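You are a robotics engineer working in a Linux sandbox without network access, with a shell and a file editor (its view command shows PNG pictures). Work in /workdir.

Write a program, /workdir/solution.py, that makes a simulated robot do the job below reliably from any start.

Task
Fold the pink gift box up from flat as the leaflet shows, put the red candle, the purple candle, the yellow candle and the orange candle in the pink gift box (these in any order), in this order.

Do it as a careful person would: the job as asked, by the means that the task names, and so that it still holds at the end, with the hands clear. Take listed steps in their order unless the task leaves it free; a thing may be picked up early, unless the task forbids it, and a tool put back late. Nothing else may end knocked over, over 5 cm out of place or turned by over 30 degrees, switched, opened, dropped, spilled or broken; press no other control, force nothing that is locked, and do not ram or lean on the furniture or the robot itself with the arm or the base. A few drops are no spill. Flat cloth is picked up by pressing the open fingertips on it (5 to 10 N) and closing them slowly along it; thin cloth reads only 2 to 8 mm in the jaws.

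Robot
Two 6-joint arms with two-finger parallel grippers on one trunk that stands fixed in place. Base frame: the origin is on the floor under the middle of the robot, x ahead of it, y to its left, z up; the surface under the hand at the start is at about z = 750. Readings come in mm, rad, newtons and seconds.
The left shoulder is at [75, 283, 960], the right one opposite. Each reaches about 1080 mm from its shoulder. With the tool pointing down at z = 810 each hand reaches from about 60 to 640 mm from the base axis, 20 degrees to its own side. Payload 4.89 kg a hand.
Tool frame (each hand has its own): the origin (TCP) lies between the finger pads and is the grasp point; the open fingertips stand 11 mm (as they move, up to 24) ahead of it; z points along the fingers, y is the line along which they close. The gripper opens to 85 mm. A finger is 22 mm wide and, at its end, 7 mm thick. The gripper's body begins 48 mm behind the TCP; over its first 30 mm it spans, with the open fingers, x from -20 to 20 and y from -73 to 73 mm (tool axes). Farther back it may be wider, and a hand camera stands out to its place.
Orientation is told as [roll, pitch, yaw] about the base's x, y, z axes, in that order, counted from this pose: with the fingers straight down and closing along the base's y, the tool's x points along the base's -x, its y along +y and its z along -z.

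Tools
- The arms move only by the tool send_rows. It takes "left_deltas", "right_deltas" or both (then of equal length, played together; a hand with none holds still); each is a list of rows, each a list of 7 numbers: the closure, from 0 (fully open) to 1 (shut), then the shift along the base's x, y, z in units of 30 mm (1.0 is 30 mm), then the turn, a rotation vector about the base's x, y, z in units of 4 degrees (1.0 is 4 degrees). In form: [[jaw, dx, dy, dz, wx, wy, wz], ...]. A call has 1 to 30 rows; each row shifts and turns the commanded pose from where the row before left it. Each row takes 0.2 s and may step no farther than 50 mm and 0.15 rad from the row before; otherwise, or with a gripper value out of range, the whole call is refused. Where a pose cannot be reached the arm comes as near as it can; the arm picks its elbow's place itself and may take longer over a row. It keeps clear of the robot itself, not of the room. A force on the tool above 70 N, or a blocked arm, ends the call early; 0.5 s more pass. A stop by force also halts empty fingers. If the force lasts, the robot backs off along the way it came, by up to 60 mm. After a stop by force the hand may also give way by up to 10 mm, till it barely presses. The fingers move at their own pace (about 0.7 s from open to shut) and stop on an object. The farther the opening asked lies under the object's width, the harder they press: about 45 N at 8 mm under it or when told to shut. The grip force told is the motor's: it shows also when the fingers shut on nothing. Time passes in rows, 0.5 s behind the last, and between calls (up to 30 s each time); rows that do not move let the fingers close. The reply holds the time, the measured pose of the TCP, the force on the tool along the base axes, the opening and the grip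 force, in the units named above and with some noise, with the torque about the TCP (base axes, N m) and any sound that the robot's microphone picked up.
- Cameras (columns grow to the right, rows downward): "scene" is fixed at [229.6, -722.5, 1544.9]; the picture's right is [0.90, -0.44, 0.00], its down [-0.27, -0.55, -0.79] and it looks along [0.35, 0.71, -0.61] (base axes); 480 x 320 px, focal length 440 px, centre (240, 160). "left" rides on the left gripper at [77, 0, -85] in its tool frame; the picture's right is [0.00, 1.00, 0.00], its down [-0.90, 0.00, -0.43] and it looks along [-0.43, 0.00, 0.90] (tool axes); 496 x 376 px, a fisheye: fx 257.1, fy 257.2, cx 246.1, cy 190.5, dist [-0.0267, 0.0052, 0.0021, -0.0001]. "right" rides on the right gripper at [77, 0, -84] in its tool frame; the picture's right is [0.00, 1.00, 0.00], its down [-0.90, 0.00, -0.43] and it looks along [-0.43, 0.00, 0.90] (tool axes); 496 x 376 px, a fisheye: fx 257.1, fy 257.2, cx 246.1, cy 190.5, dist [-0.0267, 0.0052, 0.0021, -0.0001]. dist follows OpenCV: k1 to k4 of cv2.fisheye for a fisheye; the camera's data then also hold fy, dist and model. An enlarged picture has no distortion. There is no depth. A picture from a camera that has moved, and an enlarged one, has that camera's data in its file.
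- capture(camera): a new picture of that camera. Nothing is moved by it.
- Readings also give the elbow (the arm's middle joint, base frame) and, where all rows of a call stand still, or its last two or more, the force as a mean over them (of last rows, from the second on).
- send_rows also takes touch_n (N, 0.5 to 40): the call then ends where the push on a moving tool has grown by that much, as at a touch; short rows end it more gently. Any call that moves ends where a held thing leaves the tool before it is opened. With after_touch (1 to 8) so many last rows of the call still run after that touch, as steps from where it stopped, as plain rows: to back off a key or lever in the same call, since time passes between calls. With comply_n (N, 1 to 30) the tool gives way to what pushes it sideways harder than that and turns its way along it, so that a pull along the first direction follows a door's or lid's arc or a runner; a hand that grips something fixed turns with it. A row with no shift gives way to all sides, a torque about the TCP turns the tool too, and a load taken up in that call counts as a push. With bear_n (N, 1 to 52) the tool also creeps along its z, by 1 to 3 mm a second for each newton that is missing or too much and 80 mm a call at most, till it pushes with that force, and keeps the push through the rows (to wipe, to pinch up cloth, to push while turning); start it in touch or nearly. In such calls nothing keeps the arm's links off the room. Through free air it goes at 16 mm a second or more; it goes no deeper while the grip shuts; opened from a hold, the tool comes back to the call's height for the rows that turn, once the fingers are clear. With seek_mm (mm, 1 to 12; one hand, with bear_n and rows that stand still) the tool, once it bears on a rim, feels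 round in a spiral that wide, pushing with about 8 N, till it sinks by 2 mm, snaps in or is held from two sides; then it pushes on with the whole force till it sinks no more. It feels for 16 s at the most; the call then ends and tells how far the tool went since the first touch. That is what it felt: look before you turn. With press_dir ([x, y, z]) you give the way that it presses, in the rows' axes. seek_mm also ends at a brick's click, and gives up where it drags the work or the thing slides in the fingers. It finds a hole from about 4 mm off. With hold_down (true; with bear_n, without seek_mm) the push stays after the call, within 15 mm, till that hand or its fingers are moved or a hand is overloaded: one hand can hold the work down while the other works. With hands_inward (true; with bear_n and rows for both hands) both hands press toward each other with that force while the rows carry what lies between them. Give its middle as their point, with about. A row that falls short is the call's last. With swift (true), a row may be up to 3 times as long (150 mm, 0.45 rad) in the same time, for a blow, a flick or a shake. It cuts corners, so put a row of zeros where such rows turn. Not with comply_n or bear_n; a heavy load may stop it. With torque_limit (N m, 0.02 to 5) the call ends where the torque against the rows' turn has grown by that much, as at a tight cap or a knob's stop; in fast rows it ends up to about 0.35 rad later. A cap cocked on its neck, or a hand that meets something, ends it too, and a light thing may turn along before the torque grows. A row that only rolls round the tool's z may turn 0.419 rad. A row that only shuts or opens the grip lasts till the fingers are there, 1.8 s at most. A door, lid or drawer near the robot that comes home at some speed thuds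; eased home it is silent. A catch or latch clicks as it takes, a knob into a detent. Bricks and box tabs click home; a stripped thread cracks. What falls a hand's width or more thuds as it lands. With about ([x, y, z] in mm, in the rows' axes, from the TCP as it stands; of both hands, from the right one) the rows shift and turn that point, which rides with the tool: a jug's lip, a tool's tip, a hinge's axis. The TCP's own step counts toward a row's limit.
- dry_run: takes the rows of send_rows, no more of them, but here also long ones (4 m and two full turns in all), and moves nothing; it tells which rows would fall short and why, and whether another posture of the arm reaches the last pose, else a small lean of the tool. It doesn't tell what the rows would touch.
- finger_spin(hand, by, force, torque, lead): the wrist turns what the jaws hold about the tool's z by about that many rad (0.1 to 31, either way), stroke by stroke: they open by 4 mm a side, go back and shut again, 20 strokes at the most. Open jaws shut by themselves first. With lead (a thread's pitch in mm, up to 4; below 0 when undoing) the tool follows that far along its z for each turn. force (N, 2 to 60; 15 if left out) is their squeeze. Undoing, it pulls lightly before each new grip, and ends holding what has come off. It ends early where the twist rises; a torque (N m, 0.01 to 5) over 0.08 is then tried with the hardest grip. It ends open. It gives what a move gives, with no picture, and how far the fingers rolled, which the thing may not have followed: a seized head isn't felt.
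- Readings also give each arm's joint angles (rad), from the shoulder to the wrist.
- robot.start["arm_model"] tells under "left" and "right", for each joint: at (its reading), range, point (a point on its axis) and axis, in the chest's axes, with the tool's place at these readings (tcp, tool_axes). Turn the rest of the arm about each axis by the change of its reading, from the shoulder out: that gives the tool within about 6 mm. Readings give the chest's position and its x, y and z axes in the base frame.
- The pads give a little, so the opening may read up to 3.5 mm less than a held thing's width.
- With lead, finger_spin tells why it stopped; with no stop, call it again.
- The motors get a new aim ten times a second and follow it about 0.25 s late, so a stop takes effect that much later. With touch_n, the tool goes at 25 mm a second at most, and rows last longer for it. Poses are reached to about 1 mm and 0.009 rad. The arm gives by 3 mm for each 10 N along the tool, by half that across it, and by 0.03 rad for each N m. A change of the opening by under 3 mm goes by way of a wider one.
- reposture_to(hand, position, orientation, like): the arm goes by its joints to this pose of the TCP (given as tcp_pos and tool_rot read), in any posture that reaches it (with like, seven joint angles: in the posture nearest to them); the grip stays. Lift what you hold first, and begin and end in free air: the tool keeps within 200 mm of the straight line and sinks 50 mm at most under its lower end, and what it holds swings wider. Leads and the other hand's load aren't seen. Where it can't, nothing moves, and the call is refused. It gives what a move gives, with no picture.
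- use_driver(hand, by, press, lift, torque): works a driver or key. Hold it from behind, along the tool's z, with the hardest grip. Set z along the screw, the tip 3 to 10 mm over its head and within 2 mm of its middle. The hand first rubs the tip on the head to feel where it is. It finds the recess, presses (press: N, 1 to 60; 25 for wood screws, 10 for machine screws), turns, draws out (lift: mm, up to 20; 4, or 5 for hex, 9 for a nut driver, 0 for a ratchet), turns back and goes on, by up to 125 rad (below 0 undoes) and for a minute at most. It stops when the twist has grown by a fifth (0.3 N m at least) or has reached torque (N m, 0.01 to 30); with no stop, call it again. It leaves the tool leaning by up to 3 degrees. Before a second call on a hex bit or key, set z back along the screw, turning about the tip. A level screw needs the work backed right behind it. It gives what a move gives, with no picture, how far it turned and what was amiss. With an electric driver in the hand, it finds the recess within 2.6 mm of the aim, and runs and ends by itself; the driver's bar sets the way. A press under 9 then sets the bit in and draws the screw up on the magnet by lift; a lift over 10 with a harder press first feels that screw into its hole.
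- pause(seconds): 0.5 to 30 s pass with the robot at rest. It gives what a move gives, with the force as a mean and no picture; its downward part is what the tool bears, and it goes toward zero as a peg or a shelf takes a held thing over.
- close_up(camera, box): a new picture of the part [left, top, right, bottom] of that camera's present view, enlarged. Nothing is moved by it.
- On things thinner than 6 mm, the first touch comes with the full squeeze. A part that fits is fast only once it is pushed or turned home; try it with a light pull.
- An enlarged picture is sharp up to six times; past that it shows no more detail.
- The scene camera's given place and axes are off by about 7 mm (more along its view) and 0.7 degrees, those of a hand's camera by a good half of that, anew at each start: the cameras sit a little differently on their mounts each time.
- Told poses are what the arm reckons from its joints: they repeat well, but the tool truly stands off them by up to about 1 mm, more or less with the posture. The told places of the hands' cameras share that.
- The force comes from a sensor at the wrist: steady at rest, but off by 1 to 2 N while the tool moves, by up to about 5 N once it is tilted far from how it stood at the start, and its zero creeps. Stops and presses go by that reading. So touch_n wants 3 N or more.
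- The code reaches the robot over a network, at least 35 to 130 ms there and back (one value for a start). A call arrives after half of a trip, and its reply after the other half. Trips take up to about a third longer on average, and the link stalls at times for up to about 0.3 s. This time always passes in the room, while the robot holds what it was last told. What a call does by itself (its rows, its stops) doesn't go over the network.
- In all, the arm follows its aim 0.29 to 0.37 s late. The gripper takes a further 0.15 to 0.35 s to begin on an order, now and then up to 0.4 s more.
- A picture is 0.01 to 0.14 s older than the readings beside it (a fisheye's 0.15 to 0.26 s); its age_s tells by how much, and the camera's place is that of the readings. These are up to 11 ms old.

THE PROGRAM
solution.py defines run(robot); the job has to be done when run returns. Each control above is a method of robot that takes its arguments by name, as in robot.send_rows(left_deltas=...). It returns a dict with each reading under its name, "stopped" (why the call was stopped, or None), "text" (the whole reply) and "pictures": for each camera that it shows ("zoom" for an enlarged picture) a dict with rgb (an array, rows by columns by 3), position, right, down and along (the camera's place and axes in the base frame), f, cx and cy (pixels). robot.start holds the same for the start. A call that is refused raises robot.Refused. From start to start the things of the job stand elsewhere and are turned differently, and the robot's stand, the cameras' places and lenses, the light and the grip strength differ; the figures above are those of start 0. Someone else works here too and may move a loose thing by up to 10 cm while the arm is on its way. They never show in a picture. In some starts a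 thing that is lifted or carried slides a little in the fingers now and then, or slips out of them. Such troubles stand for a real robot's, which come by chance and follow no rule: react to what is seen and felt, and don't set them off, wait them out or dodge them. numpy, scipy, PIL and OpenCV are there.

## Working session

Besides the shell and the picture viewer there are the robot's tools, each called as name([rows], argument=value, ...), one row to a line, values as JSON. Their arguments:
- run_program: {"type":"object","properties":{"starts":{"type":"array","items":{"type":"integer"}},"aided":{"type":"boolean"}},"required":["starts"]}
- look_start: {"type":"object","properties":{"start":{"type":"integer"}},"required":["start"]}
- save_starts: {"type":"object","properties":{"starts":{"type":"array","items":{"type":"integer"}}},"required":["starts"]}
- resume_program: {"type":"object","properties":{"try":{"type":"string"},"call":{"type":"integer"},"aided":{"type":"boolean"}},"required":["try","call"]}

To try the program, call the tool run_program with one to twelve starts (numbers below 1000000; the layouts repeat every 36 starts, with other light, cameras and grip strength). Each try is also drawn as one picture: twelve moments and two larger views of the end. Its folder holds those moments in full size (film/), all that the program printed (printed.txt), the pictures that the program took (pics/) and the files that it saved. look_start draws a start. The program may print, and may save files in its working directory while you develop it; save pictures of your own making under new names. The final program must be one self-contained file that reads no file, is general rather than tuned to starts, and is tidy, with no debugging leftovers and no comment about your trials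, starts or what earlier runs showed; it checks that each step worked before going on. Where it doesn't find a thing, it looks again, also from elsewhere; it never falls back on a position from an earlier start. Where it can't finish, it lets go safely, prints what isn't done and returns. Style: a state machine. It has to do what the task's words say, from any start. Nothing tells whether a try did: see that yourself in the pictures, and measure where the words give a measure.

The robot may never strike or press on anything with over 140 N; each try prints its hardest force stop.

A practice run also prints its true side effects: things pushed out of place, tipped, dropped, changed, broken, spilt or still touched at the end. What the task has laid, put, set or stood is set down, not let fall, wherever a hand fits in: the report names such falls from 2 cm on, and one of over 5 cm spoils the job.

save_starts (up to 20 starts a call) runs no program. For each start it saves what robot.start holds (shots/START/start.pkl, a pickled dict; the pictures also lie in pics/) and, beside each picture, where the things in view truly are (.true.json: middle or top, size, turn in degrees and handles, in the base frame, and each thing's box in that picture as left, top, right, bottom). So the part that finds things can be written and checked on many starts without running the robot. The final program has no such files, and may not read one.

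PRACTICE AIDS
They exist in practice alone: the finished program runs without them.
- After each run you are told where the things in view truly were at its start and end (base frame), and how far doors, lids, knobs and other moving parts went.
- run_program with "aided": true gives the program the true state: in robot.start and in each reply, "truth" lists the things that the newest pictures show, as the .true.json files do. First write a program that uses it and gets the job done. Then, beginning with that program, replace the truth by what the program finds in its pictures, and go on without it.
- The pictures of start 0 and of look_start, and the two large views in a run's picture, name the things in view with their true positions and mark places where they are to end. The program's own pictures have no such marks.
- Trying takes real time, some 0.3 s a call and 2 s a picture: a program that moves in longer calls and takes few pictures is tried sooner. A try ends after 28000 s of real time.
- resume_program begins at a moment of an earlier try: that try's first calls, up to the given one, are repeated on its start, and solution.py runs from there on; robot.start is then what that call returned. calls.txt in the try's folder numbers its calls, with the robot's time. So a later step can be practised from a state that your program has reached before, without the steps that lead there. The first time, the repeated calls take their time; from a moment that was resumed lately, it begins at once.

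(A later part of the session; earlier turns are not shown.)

```bash
cd /workdir; cat src/d_vision.py
```

```text
# ------------------------------------------------------------------ vision

# Colours as (log red/green, log blue/green), counted from the mat's grey.
COLOURS = {"mat": (0.0, 0.0), "paint": (0.1, -0.16), "pink": (0.29, 0.04), "print": (0.6, 0.1),
           "red": (1.1, 0.07), "purple": (0.42, 0.6), "yellow": (0.29, -1.2),
           "orange": (0.6, -0.65), "wood": (0.12, -0.42), "cold": (-0.4, 0.1)}


class Picture:
    """A picture with its camera; `mount` corrects the camera's told place and axes."""

    def __init__(self, data, mount=np.zeros(6)):
        self.data, self.mount = data, mount
        self.rgb = cv2.GaussianBlur(data["rgb"].astype(np.float32), (0, 0), 0.7)
        self.size = self.rgb.shape[:2]
        self.position = np.asarray(data["position"], float)
        self.axes = np.column_stack([data["right"], data["down"], data["along"]])
        self.labels = self.pinkness = None

    def project(self, points, mount=None):
        mount = self.mount if mount is None else mount
        local = ((points - self.position) @ self.axes - mount[:3]) @ rotation(mount[3:])
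        across, depth, lens = local[..., :2], local[..., 2], self.data
        if lens.get("model") == "fisheye":
            radius = norm(across) + 1e-9
            angle = np.arctan2(radius, depth)
            scale = angle * np.polyval([*lens["dist"][::-1], 1], angle ** 2) / radius
        else:
            scale = 1 / np.maximum(depth, 1.0)
        focal = (lens["f"], lens.get("fy", lens["f"]))
        return across * scale[..., None] * focal + (lens["cx"], lens["cy"]) - 0.5

    def shows(self, pixels):
        return ((pixels > 2) & (pixels < np.subtract(self.size[::-1], 3))).all(-1)

    @staticmethod
    def sample(image, pixels, how=cv2.INTER_LINEAR):
        return cv2.remap(image, pixels.astype(np.float32), None, how)

    def from_above(self, image, points):
        """An image's values at a grid of points, and which of them are in view."""
        pixels = self.project(points)
        return self.sample(image, pixels), self.shows(pixels)

    def tints(self):
        """Log red/green, log blue/green and where the pixel is a fairly bright grey."""
        logs = np.log(self.rgb + 4)
        red, blue = logs[..., 0] - logs[..., 1], logs[..., 2] - logs[..., 1]
        grey = (logs[..., 1] > 4.2) & (abs(red - 0.04) < 0.17) & (blue < 0.15) & (blue > -0.35)
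        return red, blue, grey

    def classify(self, desk):
        """Name each pixel's colour, taking the mat as the measure of grey."""
        red, blue, grey = self.tints()
        mat = desk.out(grid(np.arange(20, 420, 6), np.arange(30 - DESK_WIDTH, -30, 6)))
        values, seen = self.from_above(np.dstack([red, blue, grey, self.rgb[..., 1]]), mat)
        values = values[seen & (values[..., 2] > 0.99)]
        if len(values) > 100:
            lean = values[:, 1] - values[:, 0]
            values = values[lean > np.percentile(lean, 35)]
        red0, blue0, _, level = np.median(values, 0) if len(values) > 50 else (0, 0, 0, 140)
        tint = np.dstack([red - red0, blue - blue0])
        self.labels = norm(tint[:, :, None] - np.array(list(COLOURS.values()))).argmin(2)
        brightest = self.rgb.max(2)
        dull = (self.labels <= list(COLOURS).index("print")) & (brightest < 0.42 * level)
        self.labels[dull | (brightest < 0.25 * level)] = -1
        glare = (self.rgb[..., 0] > 243) & (self.labels < list(COLOURS).index("pink"))
        self.labels[glare] = -1
        r, g, b = (self.rgb / np.exp([red0, 0, blue0])).transpose(2, 0, 1)
        self.pinkness = ((r - g) + 0.6 * (b - g)).astype(np.float32)
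        return self

    def mask(self, *names):
        return np.isin(self.labels, [list(COLOURS).index(name) for name in names])

    def shows_empty(self, foot):
        """Whether the place where a candle would stand is in plain view, and bare."""
        pixels = self.project(foot + grid((-8, 0, 8), (-8, 0, 8)) + CANDLE_H / 2 * Z)
        bare = self.sample(self.mask("mat").astype(np.uint8), pixels, cv2.INTER_NEAREST)
        return bool((self.shows(pixels) & (bare > 0)).all()) and self.data.get("model") == "fisheye"

    def silhouette(self, outlines):
        canvas = np.zeros(self.size, np.uint8)
        for outline in self.project(outlines).clip(-2000, 2000):
            cv2.fillPoly(canvas, [np.round(outline * 8).astype(np.int32)], 1, shift=3)
        return canvas


def climb(score, start, steps, rounds):
    """Pattern search for a higher score, halving the steps in each round."""
    best, top = np.array(start, float), score(start)
    moves = np.vstack([np.diag(steps), -np.diag(steps)]).astype(float)
    for _ in range(rounds):
        for _ in range(30):
            before = top
            for move in moves:
                value = score(best + move)
                if value > top:
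                    best, top = best + move, value
            if top == before:
                break
        moves /= 2
    return top, best


class MatEdges:
    """Where the bluish mat borders on warmer things, as gradients on the table's plane."""

    STEP = 5
    XS, YS = np.arange(0, 1600, STEP), np.arange(-1300, 1000, STEP)

    def __init__(self, pictures):
        points = grid(self.XS, self.YS) + TABLE * Z
        total, count = 0.0, 0
        for picture in pictures:
            red, blue, grey = picture.tints()
            values, seen = picture.from_above(np.dstack([blue - red, grey]), points)
            usable = (seen & (values[..., 1] > 0.9)).astype(np.float32)
            weight = cv2.GaussianBlur(usable, (0, 0), 2)
            blueness = cv2.GaussianBlur(values[..., 0] * usable, (0, 0), 2) / (weight + 1e-6)
            known = cv2.erode((weight > 0.25).astype(np.uint8), np.ones((3, 3)))
            total = total + np.stack(np.gradient(blueness), -1).clip(-0.05, 0.05) * known[..., None]
            count = count + known
        self.slope = (total / np.sqrt(np.maximum(count, 1.0))[..., None]).astype(np.float32)

    def sums(self, frame, us, vs):
        """Running sums: of the slope in u along v, and of the slope in v along u."""
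        cells = (frame.out(grid(us, vs))[..., 1::-1] - (self.YS[0], self.XS[0])) / self.STEP
        slope = Picture.sample(self.slope, cells)
        return np.cumsum(slope @ frame.u[:2], 1), np.cumsum(slope @ frame.v[:2], 0)

    def desk(self):
        """The desk's frame: from its front left corner, u into the desk, the wall at v = 0."""
        us, vs = np.arange(100, 1500, self.STEP), np.arange(-900, 1100, self.STEP)
        width, depth = int(DESK_WIDTH / self.STEP), 500 // self.STEP
        found = []
        for yaw in np.arange(-80.0, 80.0):
            frame = Frame((0, 0), yaw)
            front, sides = self.sums(frame, us, vs)
            sides = sides[depth:] - sides[:-depth]
            score = (front[:-depth, width:] - front[:-depth, :-width]
                     - sides[:, width:] + sides[:, :-width])
            i, j = np.unravel_index(score.argmax(), score.shape)
            found.append((score[i, j], frame.moved(us[i], vs[j + width])))
        return max(found, key=lambda f: f[0])[1]

    def leaflet(self, desk):
        """The frame in the middle of the leaflet's foot, with u pointing behind it."""
        us, vs = np.arange(-80, 260, self.STEP), np.arange(-360, 360, self.STEP)
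        width = int(LEAFLET_WIDTH / self.STEP)
        found = []
        for yaw in np.arange(-20.0, 21.0):
            frame = desk.moved(350, -DESK_WIDTH / 2, yaw)
            foot, _ = self.sums(frame, us, vs)
            score = foot[:, :-width] - foot[:, width:]
            i, j = np.unravel_index(score.argmax(), score.shape)
            found.append((score[i, j], frame.moved(us[i], vs[j] + LEAFLET_WIDTH / 2)))
        return max(found, key=lambda f: f[0])[1]


def overlap(pictures, weights, outlines):
    return sum(cv2.sumElems(cv2.bitwise_and(w, w, mask=p.silhouette(outlines)))[0]
               for p, w in zip(pictures, weights))


def card_weights(pictures):
    """For each pixel: 1 for card, -1 for what lies behind the card, 0 for what may hide it."""
    return [p.mask("pink").astype(np.float32) - p.mask("mat", "paint", "wood") for p in pictures]


def edge_points(corners, shares):
    """Points at these shares of every edge of a polygon, in order round it."""
    ahead = np.roll(corners, -1, 0) - corners
    return (corners[:, None] + shares[:, None] * ahead[:, None]).reshape(-1, 3)


def box_outlines(box, angles=(87.0, 87.0)):
    """The panels' outlines in the box's frame, each with the same number of points."""
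    return np.array([edge_points(corners, np.arange(0, 1, len(corners) / 23.9))
                     for corners, _ in box.panels(angles)])


def card_score(pictures, box):
    return overlap(pictures, card_weights(pictures), box.frame.out(box_outlines(box)))


def search_box(pictures, box, area, yaws):
    """The frame in which the box's silhouette covers the pink best."""
    weights, outlines = card_weights(pictures), box_outlines(box)
    pink = sum(np.multiply(*p.from_above(w, area)) for p, w in zip(pictures, weights)) > 0.5
    pink = cv2.morphologyEx(pink.astype(np.uint8), cv2.MORPH_OPEN, np.ones((5, 5))) > 0
    if pink.sum() < 200:
        return None

    def score(q):
        return overlap(pictures, weights, Frame(q, q[2]).out(outlines))

    middle = area[pink].mean(0)[:2]
    starts = sorted(((*middle, yaw) for yaw in yaws), key=score)[-2:]
    starts.append((*box.frame.origin[:2], box.frame.yaw))
    _, q = max((climb(score, s, (16, 16, 8), 4) for s in starts), key=lambda f: f[0])
    return Frame(q, q[2])


def fit_box(pictures, box, calibrate=False):
    """Fit the box's outline to the pink's edges.

    Gives the frame, the long walls' angles, the camera's mount and how many
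    edge points agree.  The mount is fitted too if `calibrate` is set.
    """
    shares = (np.arange(10) + 0.5) / 10
    panels = box.panels()
    lengths = np.concatenate([np.repeat(norm(np.roll(c, -1, 0) - c) * sure, 10) for c, sure in panels])
    chosen = lengths > 30
    weight = np.sqrt(lengths[chosen] / 100)
    prior = np.array([*box.frame.origin[:2], box.frame.yaw, 87, 87, *pictures[0].mount])
    spread = np.array([50, 50, 20, 8, 8] + ([2.5] * 3 + [0.3] * 3 if calibrate else [1e-3] * 6))

    def points(q, slide=0.0):
        local = np.vstack([edge_points(c, shares + slide) for c, _ in box.panels(q[3:5])])
        return Frame(q, q[2]).out(local[chosen])

    def measure(picture, q, reach):
        picture.mount = q[5:]
        pixels = picture.project(points(q))
        normal = (picture.project(points(q, 0.01)) - pixels) @ np.array([[0, 1], [-1, 0]])
        normal /= norm(normal)[:, None] + 1e-9
        cover = picture.silhouette(Frame(q, q[2]).out(box_outlines(box, q[3:5])))
        ends = picture.sample(cover, pixels[:, None] + np.array([[-4], [4]]) * normal[:, None],
                              cv2.INTER_NEAREST).astype(int)
        normal *= (ends[:, 0] - ends[:, 1])[:, None]
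        offsets = np.arange(-reach - 2, reach + 2.1, 0.5)
        lines = pixels[:, None] + offsets[:, None] * normal[:, None]
        profile = picture.sample(picture.pinkness, lines)
        kinds = picture.sample(card_weights([picture])[0], lines, cv2.INTER_NEAREST)
        drop = (profile[:, :-8] - profile[:, 8:]) * (kinds[:, :-8] > 0) * (kinds[:, 8:] < 0)
        use = (drop.max(1) > 8) & picture.shows(lines).all(1) & (ends[:, 0] != ends[:, 1])
        window = np.take_along_axis(profile, drop.argmax(1)[:, None] + np.arange(9), 1)
        filled = (window - window[:, 8:]) / np.maximum(window[:, :1] - window[:, 8:], 1)
        edge = offsets[drop.argmax(1)] + 0.5 * filled.clip(0, 1).sum(1) - 0.25
        return picture, use, normal[use], (pixels + edge[:, None] * normal)[use]

    def misses(q, edges):
        model = points(q)
        return np.concatenate([((p.project(model[use], q[5:]) - found) * normal).sum(1) * weight[use]
                               for p, use, normal, found in edges])

    steps = np.zeros(len(prior))
    for reach in (9, 5, 3):
        edges = [measure(p, prior + steps * spread, reach) for p in pictures]

        def residuals(s):
            miss = misses(prior + s * spread, edges)
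            return np.concatenate([miss / np.sqrt(0.5 + abs(miss)), 0.7 * s])

        steps = least_squares(residuals, steps, max_nfev=15).x
    q = prior + steps * spread
    agreeing = int((abs(misses(q, edges)) < 1.2).sum())
    return Frame(q, q[2]), dict(zip(SIGNS, q[3:5])), q[5:], agreeing


def find_candle(picture, colour, area):
    """A candle's place on the table and the share of it that shows; None if it doesn't."""
    own = picture.mask(colour)
    if colour == "red":
        own |= picture.mask("print") & (cv2.dilate(own.astype(np.uint8), np.ones((3, 3))) > 0)
    above, seen = picture.from_above(own.astype(np.float32), area + CANDLE_H / 2 * Z)
    blob = cv2.GaussianBlur(above * seen, (0, 0), 3)
    if blob.max() < 0.45:
        return None
    weights = [cv2.GaussianBlur(own - 0.7 * picture.mask("mat", "paint", "pink"), (0, 0), 2)]
    rings = np.array([CANDLE_R * heading(a) + z * Z for a in range(0, 360, 20)
                      for z in (1, CANDLE_H - 6)])

    def outline(q):
        points = rings + (*q, TABLE)
        hull = cv2.convexHull(picture.project(points).astype(np.float32), returnPoints=False)
        return points[hull[:, 0]][None]

    start = area[np.unravel_index(blob.argmax(), blob.shape)][:2]
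    _, q = climb(lambda q: overlap([picture], weights, outline(q)), start, (4, 4), 4)
    whole = cv2.contourArea(picture.project(outline(q)[0]).astype(np.float32))
    share = (own & (picture.silhouette(outline(q)) > 0)).sum() / max(whole, 1.0)
    return (np.array([*q, TABLE]), share) if share > 0.35 else None
```

```bash
cd /workdir; ls runs | tail -6; for s in 2 22 1; do echo == $s; grep -n '!!' runs/038_start$s/log.txt | cut -c1-300 | head -4; grep -n 'plan\|PRINT' runs/038_start$s/log.txt | cut -c1-200 | head -8; done
```

```text
037_start34
037_start6
038_start1
038_start2
038_start22
038_start3
== 2
12:  plan ('wall', -1) c21 move [-68.4  85.9   0. ] None pin [-60.    8.    9.1] cam 90 lean 35 [-60   0] real 0.5
32:  plan ('wall', -1) c21 move [-68.4  85.8   0. ] None pin [-60.    8.    9.1] cam 90 lean 35 [-60   0] real 0.3
46:  plan ('wall', -1) c21 move [0. 0. 0.] None pin [-60.    8.    9.1] cam 92 lean 35 [-60   0] real 0.2
56:PRINT setback in pin: left hand: fell short
66:  plan ('wall', -1) c21 move [0. 0. 0.] None pin [-60.    8.    9.1] cam 92 lean 35 [-60   0] real 0.2
76:PRINT setback in pin: left hand: fell short
82:PRINT setback in look: left hand: fell short
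92:  plan ('wall', -1) c21 move [0. 0. 0.] None pin [-60.    8.    9.1] cam 92 lean 35 [-60   0] real 0.2
== 22
15:  plan ('wall', -1) c21 move [0. 0. 0.] None pin [-60.    8.    9.1] cam 130 lean 35 [-60   0] real 0.2
26:PRINT setback in pin: right hand: fell short
37:  plan ('wall', -1) c21 move [0. 0. 0.] None pin [-60.    8.    9.1] cam 130 lean 35 [-60   0] real 0.2
47:PRINT setback in pin: right hand: fell short
57:  plan ('wall', -1) c21 move [0. 0. 0.] None pin [-60.    8.    9.1] cam 130 lean 35 [-60   0] real 0.2
67:PRINT setback in pin: right hand: fell short
77:  plan ('wall', -1) c21 move [0. 0. 0.] None pin [-60.    8.    9.1] cam 131 lean 35 [-60   0] real 0.2
87:PRINT setback in pin: right hand: fell short
== 1
12:  plan ('wall', -1) c21 move [0. 0. 0.] None pin [30.   8.   9.1] cam 21 lean 35 [30  0] real 0.6
32:  plan ('wall', -1) c21 move [0. 0. 0.] None pin [30.   8.   9.1] cam 21 lean 35 [30  0] real 0.3
42:PRINT setback in pin: left hand: fell short
52:  plan ('wall', -1) c21 move [0. 0. 0.] None pin [30.   8.   9.1] cam 21 lean 35 [30  0] real 0.2
63:PRINT setback in pin: left hand: fell short
73:  plan ('wall', -1) c21 move [0. 0. 0.] None pin [30.   8.   9.1] cam 40 lean 35 [30  0] real 0.2
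83:PRINT setback in pin: left hand: fell short
93:  plan ('wall', -1) c21 move [0. 0. 0.] None pin [30.   8.   9.1] cam 40 lean 35 [30  0] real 0.2
```

```bash
cd /workdir; sed -n 1,34p runs/038_start22/log.txt | cut -c1-220; ls runs/038_start22 | head -20; sed -n 10,30p runs/038_start22/calls.txt | cut -c1-250
```

```text
worker left desk [595. 665.   0.] rest {'left': array([ 370.1,  533.1, 1020. ]), 'right': array([ 312.8, -631.9, 1020. ])}
STATE survey #0 t0
   #1 t6.4 travel:1250<withdraw:1256<survey:1327 W [211.4 292.9 254.4] [-0.1  0.6 -0.3] w85.0 H [-0.8  0.   0.1]   
   #2 t10.1 travel:1250<view:1283<survey:1333 W [ 34.5   9.9 293.7] [ 0.1  0.4 -0. ] w0.0 H [-0.1  0.   0.2]   
   #4 t13.9 travel:1250<view:1283<survey:1333 W [ -0.1  -4.2 194.6] [ 0.1  0.2 -0.1] w0.0 H [-0.2  0.1  0.1]   
   #6 t17.8 travel:1250<view:1283<survey:1333 W [-34.3   9.8 294.3] [ 0.   0.8 -0.3] w0.0 H [-0.1  0.1  0.3]   
  locate [] [] [] [791.2 340.6  95.8] ang [87. 87.] n 418 score 110507 err [0.5 1.1] 0.2 [0.41, 0.93, -1.16, 0.31, 0.2, -0.1]
  candles 
  candles r[330. -69.]e0 p[ 99. -74.]e0 o[ 168. -696.]e2
  candles r[330. -69.]e0 p[ 99. -74.]e0 o[ 168. -696.]e2
STATE decide #7 t18
STATE search #7 t18
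  candles r[330. -69.]e0 p[ 86. -93.]e22 o[ 155. -705.]e17 y[  71. -742.]e17
STATE decide #8 t18
  plan ('wall', -1) c21 move [0. 0. 0.] None pin [-60.    8.    9.1] cam 130 lean 35 [-60   0] real 0.2
STATE pin #8 t18
   #9 t24.5 travel:1250<view:1283<pin:1451 W [ -0.2 -15.5 254.1] [-0.   0.7  0.1] w0.0 H [-0.1  0.2  0.1]   
   #10 t31.1 travel:1250<press:1435<pin:1452 W [  0.1 -15.5 254.3] [-0.3  1.1 -0.5] w0.0 H [-1.2  0.3 -1.1]   
   #11 t33.6 press:1436<pin:1452<_run_code:88 W [ -0.2 -15.5 254.2] [-0.   0.3 -0.5] w0.0 H [-0.6  0.7 -1.4]   
   #12 t35.9 press:1438<pin:1452<_run_code:88 W [ -0.2 -15.1 254.6] [-0.2  0.9  0.1] w0.0 H [-2.5 -2.3 13.7]   
   #13 t38.0 shift:1168<load:1176<press:1439 W [ -0.1 -14.9 254.7] [ 0.3  1.  -0.4] w0.0 H [-1.3 -2.3 23.2]   
   #14 t39.8 shift:1168<load:1176<press:1439 W [ -0.2 -14.7 254.9] [ 0.   0.8 -0.7] w0.0 H [-2.9 -3.5 30.4]   
   #15 t41.5 shift:1168<load:1176<press:1439 W [ -0.2 -14.8 254.8] [ 0.2  0.4 -0.5] w0.0 H [ 0.8  1.2 32.6]   
   #16 t43.0 shift:1168<load:1176<press:1439 W [ -0.2 -14.6 255. ] [ 0.3  0.3 -0.4] w0.0 H [-1.6 -1.5 35.8]   
   #17 t44.5 shift:1168<load:1176<press:1439 W [ -0.2 -14.6 254.9] [ 0.2  0.2 -0.1] w0.0 H [-0.1  0.7 37.2]   
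PRINT setback in pin: right hand: fell short
STATE recover #17 t44
   #18 t46.2 let_go:1669<recover:1672<_run_code:88 W [ -0.1 -15.1 254.9] [ 0.   0.6 -0. ] w0.0 H [-0.1  0.7 37.2]   
   #19 t48.9 let_go:1669<recover:1672<_run_code:88 W [  0.1 -16.5 253.9] [ 0.3  0.2 -0.4] w0.0 H [ 0.1  0.2 -0.2]   
STATE look #19 t49
   #20 t53.0 travel:1250<withdraw:1256<look:1345 W [  0.  -16.6 253.9] [ 0.5  0.7 -0.2] w0.0 H [ 0.7 -0.4  0.4]   
   #21 t57.1 travel:1250<withdraw:1256<look:1345 W [  0.1 -16.5 253.9] [-0.3  0.6  0.2] w0.0 H [ 0.5 -0.2  1.9]   
   #22 t59.7 travel:1250<view:1283<look_at_box:1313 W [ -0.2 -15.4 254.4] [-0.1  0.8  0. ] w0.0 H [ 0.2 -0.7  1.8]   
  candles r[333. -68.]e2 p[100. -72.]e3 o[ 155. -705.]e17 y[  71. -742.]e17
calls.txt
film
film.png
log.txt
pics
printed.txt
solution.py
state_0.pkl
state_102.pkl
state_104.pkl
state_106.pkl
state_109.pkl
state_118.pkl
state_119.pkl
state_121.pkl
state_125.pkl
state_133.pkl
state_135.pkl
state_139.pkl
state_148.pkl
10 31.1 s send_rows
11 33.6 s send_rows
12 35.9 s send_rows
13 38.0 s send_rows
14 39.8 s send_rows
15 41.5 s send_rows
16 43.0 s send_rows
17 44.5 s send_rows
18 46.2 s send_rows
19 48.9 s send_rows
20 53.0 s send_rows
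21 57.1 s send_rows
22 59.7 s send_rows
23 59.7 s capture
24 62.8 s send_rows
25 70.2 s send_rows
26 73.5 s send_rows
27 75.8 s send_rows
28 78.1 s send_rows
29 80.0 s send_rows
30 81.6 s send_rows
```

```bash
cd /workdir; sed -n 1,110p runs/038_start3/log.txt | cut -c1-200
```

```text
worker left desk [350. 570.   0.] rest {'left': array([ 312.8,  208. , 1019.9]), 'right': array([ 312.8, -632. , 1019.9])}
STATE survey #0 t0
   #1 t6.2 travel:1250<withdraw:1256<survey:1327 W [138.1 102.9 316.1] [ 0.1 -1.2 -0.6] w85.0 H [ 0.1  0.5 -0.5]   
   #2 t9.8 travel:1250<view:1283<survey:1333 W [-34.3  10.5 294.7] [-0.3 -0.2 -0.2] w0.0 H [ 0.1  0.3 -0.7]   
   #4 t13.6 travel:1250<view:1283<survey:1333 W [  0.3  -3.7 195. ] [-0.3 -0.1 -0.4] w0.0 H [ 0.2  0.3 -0.6]   
   #6 t17.5 travel:1250<view:1283<survey:1333 W [ 35.1  11.2 294.3] [-0.6 -0.3 -0.4] w0.0 H [ 0.2  0.1 -0.6]   
  locate [] [] [] [495.4 197.6  70.6] ang [87. 87.] n 400 score 115554 err [-0.3 -0.7] -0.6 [-2.18, -0.94, -1.11, 0.06, -0.01, -0.1]
  candles p[ 374. -217.]e3
  candles p[ 374. -217.]e3 r[174. -72.]e2 y[  59. -727.]e4 o[ 206. -685.]e1
  candles p[ 375. -218.]e2 r[174. -72.]e2 y[  59. -727.]e4 o[ 206. -685.]e1
STATE decide #7 t18
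  plan ('wall', -1) c21 move [0. 0. 0.] None pin [-60.    8.    9.1] cam 164 lean 35 [-60   0] real 1.7
STATE pin #7 t18
   #8 t24.0 travel:1250<view:1283<pin:1451 W [  0.1 -14.5 254.8] [0.4 0.3 0.1] w0.0 H [ 0.5  0.6 -0.2]   
   #9 t30.1 travel:1250<press:1435<pin:1452 W [  0.  -14.4 254.7] [-0.6  0.3  0.3] w0.0 H [-1.2 -1.9 -1.3]   
   #10 t33.4 press:1436<pin:1452<_run_code:88 W [  0.1 -14.4 254.7] [-0.3  0.1 -0.4] w0.0 H [-0.4 -1.2 -1. ]   
   #11 t35.6 press:1438<pin:1452<_run_code:88 W [ -0.  -14.2 254.9] [-0.5  0.4 -0.7] w0.0 H [-2.  -2.4 16.6]   
   #12 t37.7 shift:1168<load:1176<press:1439 W [ -0.2 -14.  255. ] [-0.1  0.5 -0.6] w0.0 H [-1.3 -4.  29.3]   
   #13 t39.4 shift:1168<load:1176<press:1439 W [ -0.2 -14.  255. ] [-0.3  0.8 -0.4] w0.0 H [-0.4  0.7 34. ]   
   #14 t40.8 shift:1168<load:1176<press:1439 W [ -0.1 -14.  255. ] [-0.4  0.7 -0.4] w0.0 H [-0.6  0.7 36. ]   
  candles p[ 374. -218.]e2 r[175. -72.]e2 y[  59. -727.]e4 o[ 206. -685.]e1
  locate [] [] [] [495.7 197.9  70.6] ang [87. 87.] n 138 score 33491 err [-0.8 -0.5] -0.6 
STATE fold_wall #15 t41
   #16 t43.6 shift:1168<load:1176<brace:1445 W [ -0.5 -13.8 255.1] [-0.1  0.6 -0.2] w0.0 H [-8.4  2.2 38.9]   
   #17 t45.8 travel:1250<lift_edge:1480<fold_wall:1504 W [ -60.4 -137.   104.9] [-0.4  0.   0.2] w0.0 H [-7.7  2.4 38.6]   
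   #18 t48.0 lift_edge:1481<fold_wall:1504<_run_code:88 W [ -59.6 -137.    31.2] [-0.2 -0.3 -0. ] w0.0 H [-8.1  2.3 39.1]   
   #19 t50.3 lift_edge:1483<fold_wall:1504<_run_code:88 W [ -60.3 -138.    24.3] [-1.4  1.7  3.1] w0.0 H [-7.6  2.3 38.9]   
   #20 t52.5 shift:1168<lift_edge:1487<fold_wall:1504 W [ -60.3 -130.7   24.4] [ 3.9 -2.6  2.7] w0.0 H [-7.7  2.2 38.8]   
   #21 t54.4 shift:1168<load:1176<lift_edge:1489 W [ -60.3 -130.2   24.9] [13.6 -6.2 -0.3] w0.0 H [-8.1  2.2 39.1]   
   #22 t55.9 shift:1168<load:1176<lift_edge:1489 W [ -60.3 -130.    25.1] [18.7 -5.2  0.5] w0.0 H [-8.4  2.3 39.2]   
   #23 t59.7 stroke:1466<lift_edge:1495<fold_wall:1504 W [ -60.4 -116.8   60.1] [16.2 -6.   8.1] w0.0 H [-8.3  2.6 38.8] bw=42  
   #24 t61.0 stroke:1466<lift_edge:1496<fold_wall:1504 W [ -60.8 -137.    66.6] [-0.1  0.1  0. ] w0.0 H [-8.4  2.5 38.8] bw=18  
   #25 t63.4 stroke:1466<fold_wall:1506<_run_code:88 W [  -0.5 -133.3   25.9] [0.5 0.2 0.2] w0.0 H [-8.1  2.1 39.2] bw=18  
   #26 t67.1 stroke:1466<fold_wall:1508<_run_code:88 W [ -0.4 -79.6  61.6] [ 2.8 -1.5  0.2] w0.0 H [-7.4  1.6 39. ] bw=90  
   #27 t70.3 stroke:1466<fold_wall:1509<_run_code:88 W [  0.1 -45.6  48.9] [10.4 -5.1 13.4] w0.0 H [-7.3  1.9 38.9] bw=146 lbe=-24 rbe=-24  
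   #28 t76.9 wait:1190<fold_wall:1510<_run_code:88 W [ -0.1 -44.8  47.1] [ 7.6 -2.3 11. ] w0.0 H [-7.4  1.7 38.8] bw=148 lbe=-35 rbe=-35  
   #29 t78.7 stroke:1466<fold_wall:1511<_run_code:88 W [  0.1 -86.8  61. ] [-0.7 -0.2 -0.2] w0.0 H [-7.7  2.  39. ] bw=87 lbe=-16 rbe=-16  
   #30 t82.3 travel:1250<view:1283<look_at_box:1313 W [  0.5 -15.6 253.3] [-0.5  0.3 -0.5] w0.0 H [-6.8  1.8 38.9] bw=87 lbe=-16 rbe=-16  
  candles p[ 376. -218.]e2 r[174. -72.]e2 y[  59. -727.]e4 o[ 206. -685.]e1
  locate [-1] [] [] [496.4 197.9  70.9] ang [87.  90.6] n 111 score 27815 err [-1.   0.1] 0.1 
  locate [] [] [] [496.3 198.   70.9] ang [87. 87.] n 93 score 25009 err [-1. -0.] 0.1 
STATE unpin #31 t82
   #32 t87.8 travel:1250<withdraw:1256<unpin:1574 W [  0.4 -15.6 252.5] [-0.9  0.3 -0.9] w0.0 H [ 0.4  0.8 -0.1] bw=87 lbe=-16 rbe=-16  
   #33 t91.5 travel:1250<withdraw:1256<unpin:1574 W [  0.4 -15.7 252.5] [-0.5  0.  -0.2] w0.0 H [0.8 1.4 0.7] bw=87 lbe=-16 rbe=-16  
STATE decide #33 t92
  plan ('wall', 1) c21 move [0. 0. 0.] None pin [ 0.  -8.   6.6] cam -161 lean 20 [ 0 60] real 0.3
STATE pin #33 t92
   #34 t95.2 travel:1250<view:1283<pin:1451 W [ 55.3 -33.5 253. ] [-0.5  0.4 -0. ] w0.0 H [0.6 1.4 0.7] bw=87 lbe=-16 rbe=-16  
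   #35 t101.0 travel:1250<press:1435<pin:1452 W [ 55.8 -33.2 252.7] [-0.5 -0.2 -0.6] w0.0 H [0.3 1.1 0.4] bw=87 lbe=-16 rbe=-16  
   #36 t103.4 press:1436<pin:1452<_run_code:88 W [ 55.6 -33.2 252.7] [-0.4  0.2 -0.7] w0.0 H [ 0.3  1.1 -0. ] bw=87 lbe=-16 rbe=-16  
   #37 t105.7 press:1438<pin:1452<_run_code:88 W [ 55.3 -32.9 253. ] [-0.4  0.2 -0.6] w0.0 H [-4.1 -5.9 17.9] bw=87 lbe=-16 rbe=-16  
   #38 t107.7 shift:1168<load:1176<press:1439 W [ 55.1 -32.8 253.2] [-0.2  0.1 -0.5] w0.0 H [-1.9 -0.3 28.4] bw=87 lbe=-16 rbe=-16  
   #39 t109.3 shift:1168<load:1176<press:1439 W [ 55.1 -32.7 253.3] [-0.3  0.3 -0.4] w0.0 H [-3.5 -1.4 36.3] bw=87 lbe=-16 rbe=-16  
   #40 t110.8 shift:1168<load:1176<press:1439 W [ 55.1 -32.7 253.2] [-0.3  0.3 -0.4] w0.0 H [-1.2 -1.6 36.4] bw=87 lbe=-16 rbe=-16  
  candles p[ 376. -218.]e2 r[174. -72.]e2 y[  59. -727.]e4
  locate [-1] [] [] [496.6 196.2  70.9] ang [87.  90.3] n 69 score 19549 err [-1.3  0.1] 0.1 
STATE fold_wall #41 t111
   #42 t113.5 shift:1168<load:1176<brace:1445 W [ 56.7 -32.1 253.1] [-0.3  0.1 -0.4] w0.0 H [ 6.4  0.1 36.4] bw=87 lbe=-16 rbe=-16  
   #43 t115.0 shift:1168<load:1176<brace:1445 W [ 56.6 -32.2 253.2] [-0.2  0.1 -0.5] w0.0 H [ 8.  -2.8 36.6] bw=87 lbe=-16 rbe=-16  
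   #44 t117.4 travel:1250<lift_edge:1480<fold_wall:1504 W [  0.  137.9 102.7] [-0.8  0.4 -0.3] w0.0 H [ 8.  -2.7 36.8] bw=87 lbe=-16 rbe=-16  
   #45 t119.7 lift_edge:1481<fold_wall:1504<_run_code:88 W [ -0.6 137.6  28.9] [ 0.1  0.4 -0.7] w0.0 H [ 7.7 -2.7 37. ] bw=87 lbe=-16 rbe=-16  
   #46 t121.5 lift_edge:1483<fold_wall:1504<_run_code:88 W [  0.1 137.9  23.8] [-0.2 -0.8  2.6] w0.0 H [ 7.8 -2.5 37.1] bw=87 lbe=-16 rbe=-16  
   #47 t122.9 shift:1168<lift_edge:1487<fold_wall:1504 W [ -0.  133.5  23.7] [-1.1 -0.2  3.6] w0.0 H [-1.2 -1.2  4.2] bw=87 lbe=-16 rbe=-16  STOP stopped in row 5 (left hand): the force on the tool pa
PRINT setback in fold_wall: left hand: stopped in row 5 (left hand): the force on the tool passed its limit at 70 N (the readings are from after the stop); the commanded pose is now the measured one
STATE recover #47 t123
   #48 t125.8 let_go:1669<recover:1672<_run_code:88 W [  0.1 133.7 145.1] [-0.7  0.1 -0.4] w0.0 H [-0.6 -1.2  2.8] bw=87 lbe=-16 rbe=-16  
   #49 t128.4 let_go:1669<recover:1672<_run_code:88 W [  0.3 133.4 145. ] [-0.1 -0.1 -0.3] w0.0 H [ 0.  -0.7  0.2] bw=87 lbe=-16 rbe=-16  
STATE look #49 t128
   #50 t134.1 travel:1250<withdraw:1256<look:1345 W [  0.3 133.4 145. ] [-0.9 -0.2  0.2] w0.0 H [0.5 0.5 0.7] bw=87 lbe=-16 rbe=-16  
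   #51 t136.5 travel:1250<view:1283<look_at_box:1313 W [  0.4 -14.9 254.4] [-0.3 -0.3  0.4] w0.0 H [0.2 0.6 0. ] bw=87 lbe=-16 rbe=-16  
  candles p[ 374. -219.]e1 r[174. -73.]e1 y[  59. -727.]e4 o[ 206. -686.]e0
  locate [-1] [] [] [496.2 196.   70.9] ang [87.  90.4] n 128 score 34472 err [-1.1 -0.1] 0.1 
STATE decide #52 t136
  plan ('wall', 1) c21 move [0. 0. 0.] None pin [-0.  -8.   6.6] cam -161 lean 20 [ 0 60] real 0.5
STATE pin #52 t136
   #53 t140.7 travel:1250<view:1283<pin:1451 W [ 56.1 -32.7 254.5] [-0.3 -0.8 -0.5] w0.0 H [0.5 0.7 0.5] bw=87 lbe=-16 rbe=-16  
   #54 t146.5 travel:1250<press:1435<pin:1452 W [ 56.3 -32.6 254.5] [-0.3 -0.1  0.3] w0.0 H [-0.3 -0.1  0.4] bw=87 lbe=-16 rbe=-16  
   #55 t149.0 press:1436<pin:1452<_run_code:88 W [ 56.  -32.6 254.5] [-0.6 -0.4 -0. ] w0.0 H [ 0.1 -0.3  0.5] bw=87 lbe=-16 rbe=-16  
   #56 t151.4 press:1438<pin:1452<_run_code:88 W [ 55.9 -32.4 254.7] [-0.4  0.2  0. ] w0.0 H [ 1.1 -3.8 16.2] bw=87 lbe=-16 rbe=-16  
   #57 t153.4 shift:1168<load:1176<press:1439 W [ 55.7 -32.  255. ] [-0.3  0.2  0.1] w0.0 H [-3.2 -3.2 30.5] bw=87 lbe=-16 rbe=-16  
   #58 t155.1 shift:1168<load:1176<press:1439 W [ 55.7 -32.  255. ] [-0.2  0.3  0.1] w0.0 H [-0.9 -1.5 35.5] bw=87 lbe=-16 rbe=-16  
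   #59 t156.5 shift:1168<load:1176<press:1439 W [ 55.8 -31.9 255. ] [-0.2  0.2 -0.2] w0.0 H [ 0.2  1.3 35.2] bw=87 lbe=-16 rbe=-16  
   #60 t157.9 shift:1168<load:1176<press:1439 W [ 55.7 -31.9 255. ] [-0.2  0.1  0.1] w0.0 H [-1.3 -1.2 37.8] bw=87 lbe=-16 rbe=-16  
  candles p[ 374. -219.]e1 r[174. -74.]e1 y[  59. -727.]e4
  locate [-1] [] [] [496.  196.3  70.8] ang [87.  90.5] n 69 score 20136 err [-1.2 -0.4] 0.2 
STATE fold_wall #61 t158
   #62 t160.7 shift:1168<load:1176<brace:1445 W [ 55.6 -32.3 254.9] [-0.3  0.3  0. ] w0.0 H [ 5.5 -2.4 36.8] bw=87 lbe=-16 rbe=-16  
   #63 t162.2 shift:1168<load:1176<brace:1445 W [ 55.6 -32.3 254.9] [-0.4  0.1 -0. ] w0.0 H [ 8.  -1.  37.4] bw=87 lbe=-16 rbe=-16  
   #64 t164.6 travel:1250<lift_edge:1480<fold_wall:1504 W [ -0.  138.2 104.5] [ 0.1  0.2 -0. ] w0.0 H [ 8.  -1.1 37.1] bw=87 lbe=-16 rbe=-16  
   #65 t166.9 lift_edge:1481<fold_wall:1504<_run_code:88 W [ -0.1 138.2  30.9] [-0.3 -0.4  0.6] w0.0 H [ 7.3 -0.8 37.1] bw=87 lbe=-16 rbe=-16  
   #66 t168.9 lift_edge:1483<fold_wall:1504<_run_code:88 W [ -0.  137.9  24. ] [-1.6  0.9  5.6] w0.0 H [ 7.2 -0.8 37. ] bw=87 lbe=-16 rbe=-16  
   #67 t170.4 shift:1168<lift_edge:1487<fold_wall:1504 W [ -0.1 131.8  23.6] [-1.  0.  3.] w0.0 H [-1.6 -1.1  2.8] bw=87 lbe=-16 rbe=-16  STOP stopped in row 5 (left hand): the force on the tool passe
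PRINT setback in fold_wall: left hand: stopped in row 5 (left hand): the force on the tool passed its limit at 70 N (the readings are from after the stop); the commanded pose is now the measured one
STATE recover #67 t170
   #68 t173.3 let_go:1669<recover:1672<_run_code:88 W [ -0.3 132.6 144.5] [-0.   0.  -1.2] w0.0 H [-0.3 -0.4  1.6] bw=87 lbe=-16 rbe=-16  
   #69 t175.9 let_go:1669<recover:1672<_run_code:88 W [ -0.3 132.4 144.5] [-0.2  0.4 -0.2] w0.0 H [-0.3 -0.2 -0.7] bw=87 lbe=-16 rbe=-16  
STATE look #69 t176
   #70 t181.6 travel:1250<withdraw:1256<look:1345 W [ -0.2 132.4 144.5] [-0.1  0.4 -0.2] w0.0 H [ 0.2  1.3 -0.3] bw=87 lbe=-16 rbe=-16  
   #71 t184.1 travel:1250<view:1283<look_at_box:1313 W [  0.1 -14.9 254.3] [-0.   0.1 -0. ] w0.0 H [0.1 0.8 0.1] bw=87 lbe=-16 rbe=-16  
  candles p[ 374. -217.]e3 r[174. -72.]e2 y[  59. -727.]e4 o[ 208. -688.]e2
  locate [-1] [] [] [495.5 196.3  70.9] ang [87.  90.5] n 128 score 34650 err [-1.4  0. ] 0.1 
STATE decide #72 t184
  plan ('wall', 1) c21 move [0. 0. 0.] None pin [ 0.  -8.   6.6] cam -161 lean 20 [ 0 60] real 0.4
STATE pin #72 t184
   #73 t188.0 travel:1250<view:1283<pin:1451 W [ 56.3 -32.5 254.5] [ 0.2  0.2 -0.9] w0.0 H [ 0.1  0.8 -0.2] bw=87 lbe=-16 rbe=-16  
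   #74 t194.6 travel:1250<press:1435<pin:1452 W [ 55.8 -32.4 254.7] [-0.  -0.4 -0.8] w0.0 H [-0.2 -0.2 -0.6] bw=87 lbe=-16 rbe=-16  
   #75 t197.8 press:1436<pin:1452<_run_code:88 W [ 55.9 -32.4 254.6] [ 0.1 -0.6 -0.8] w0.0 H [ 0.1 -0.   0.2] bw=87 lbe=-16 rbe=-16  
   #76 t200.1 press:1438<pin:1452<_run_code:88 W [ 55.7 -32.2 254.9] [-0.3 -0.2 -0.9] w0.0 H [-5.9 -2.5 16.1] bw=87 lbe=-16 rbe=-16  
   #77 t202.1 shift:1168<load:1176<press:1439 W [ 55.5 -31.9 255.2] [-0.1 -0.3 -0.7] w0.0 H [-2.1 -0.  29.2] bw=87 lbe=-16 rbe=-16  
   #78 t203.8 shift:1168<load:1176<press:1439 W [ 55.5 -31.9 255.2] [ 0.1  0.2 -0.6] w0.0 H [-1.3 -1.1 35. ] bw=87 lbe=-16 rbe=-16  
```

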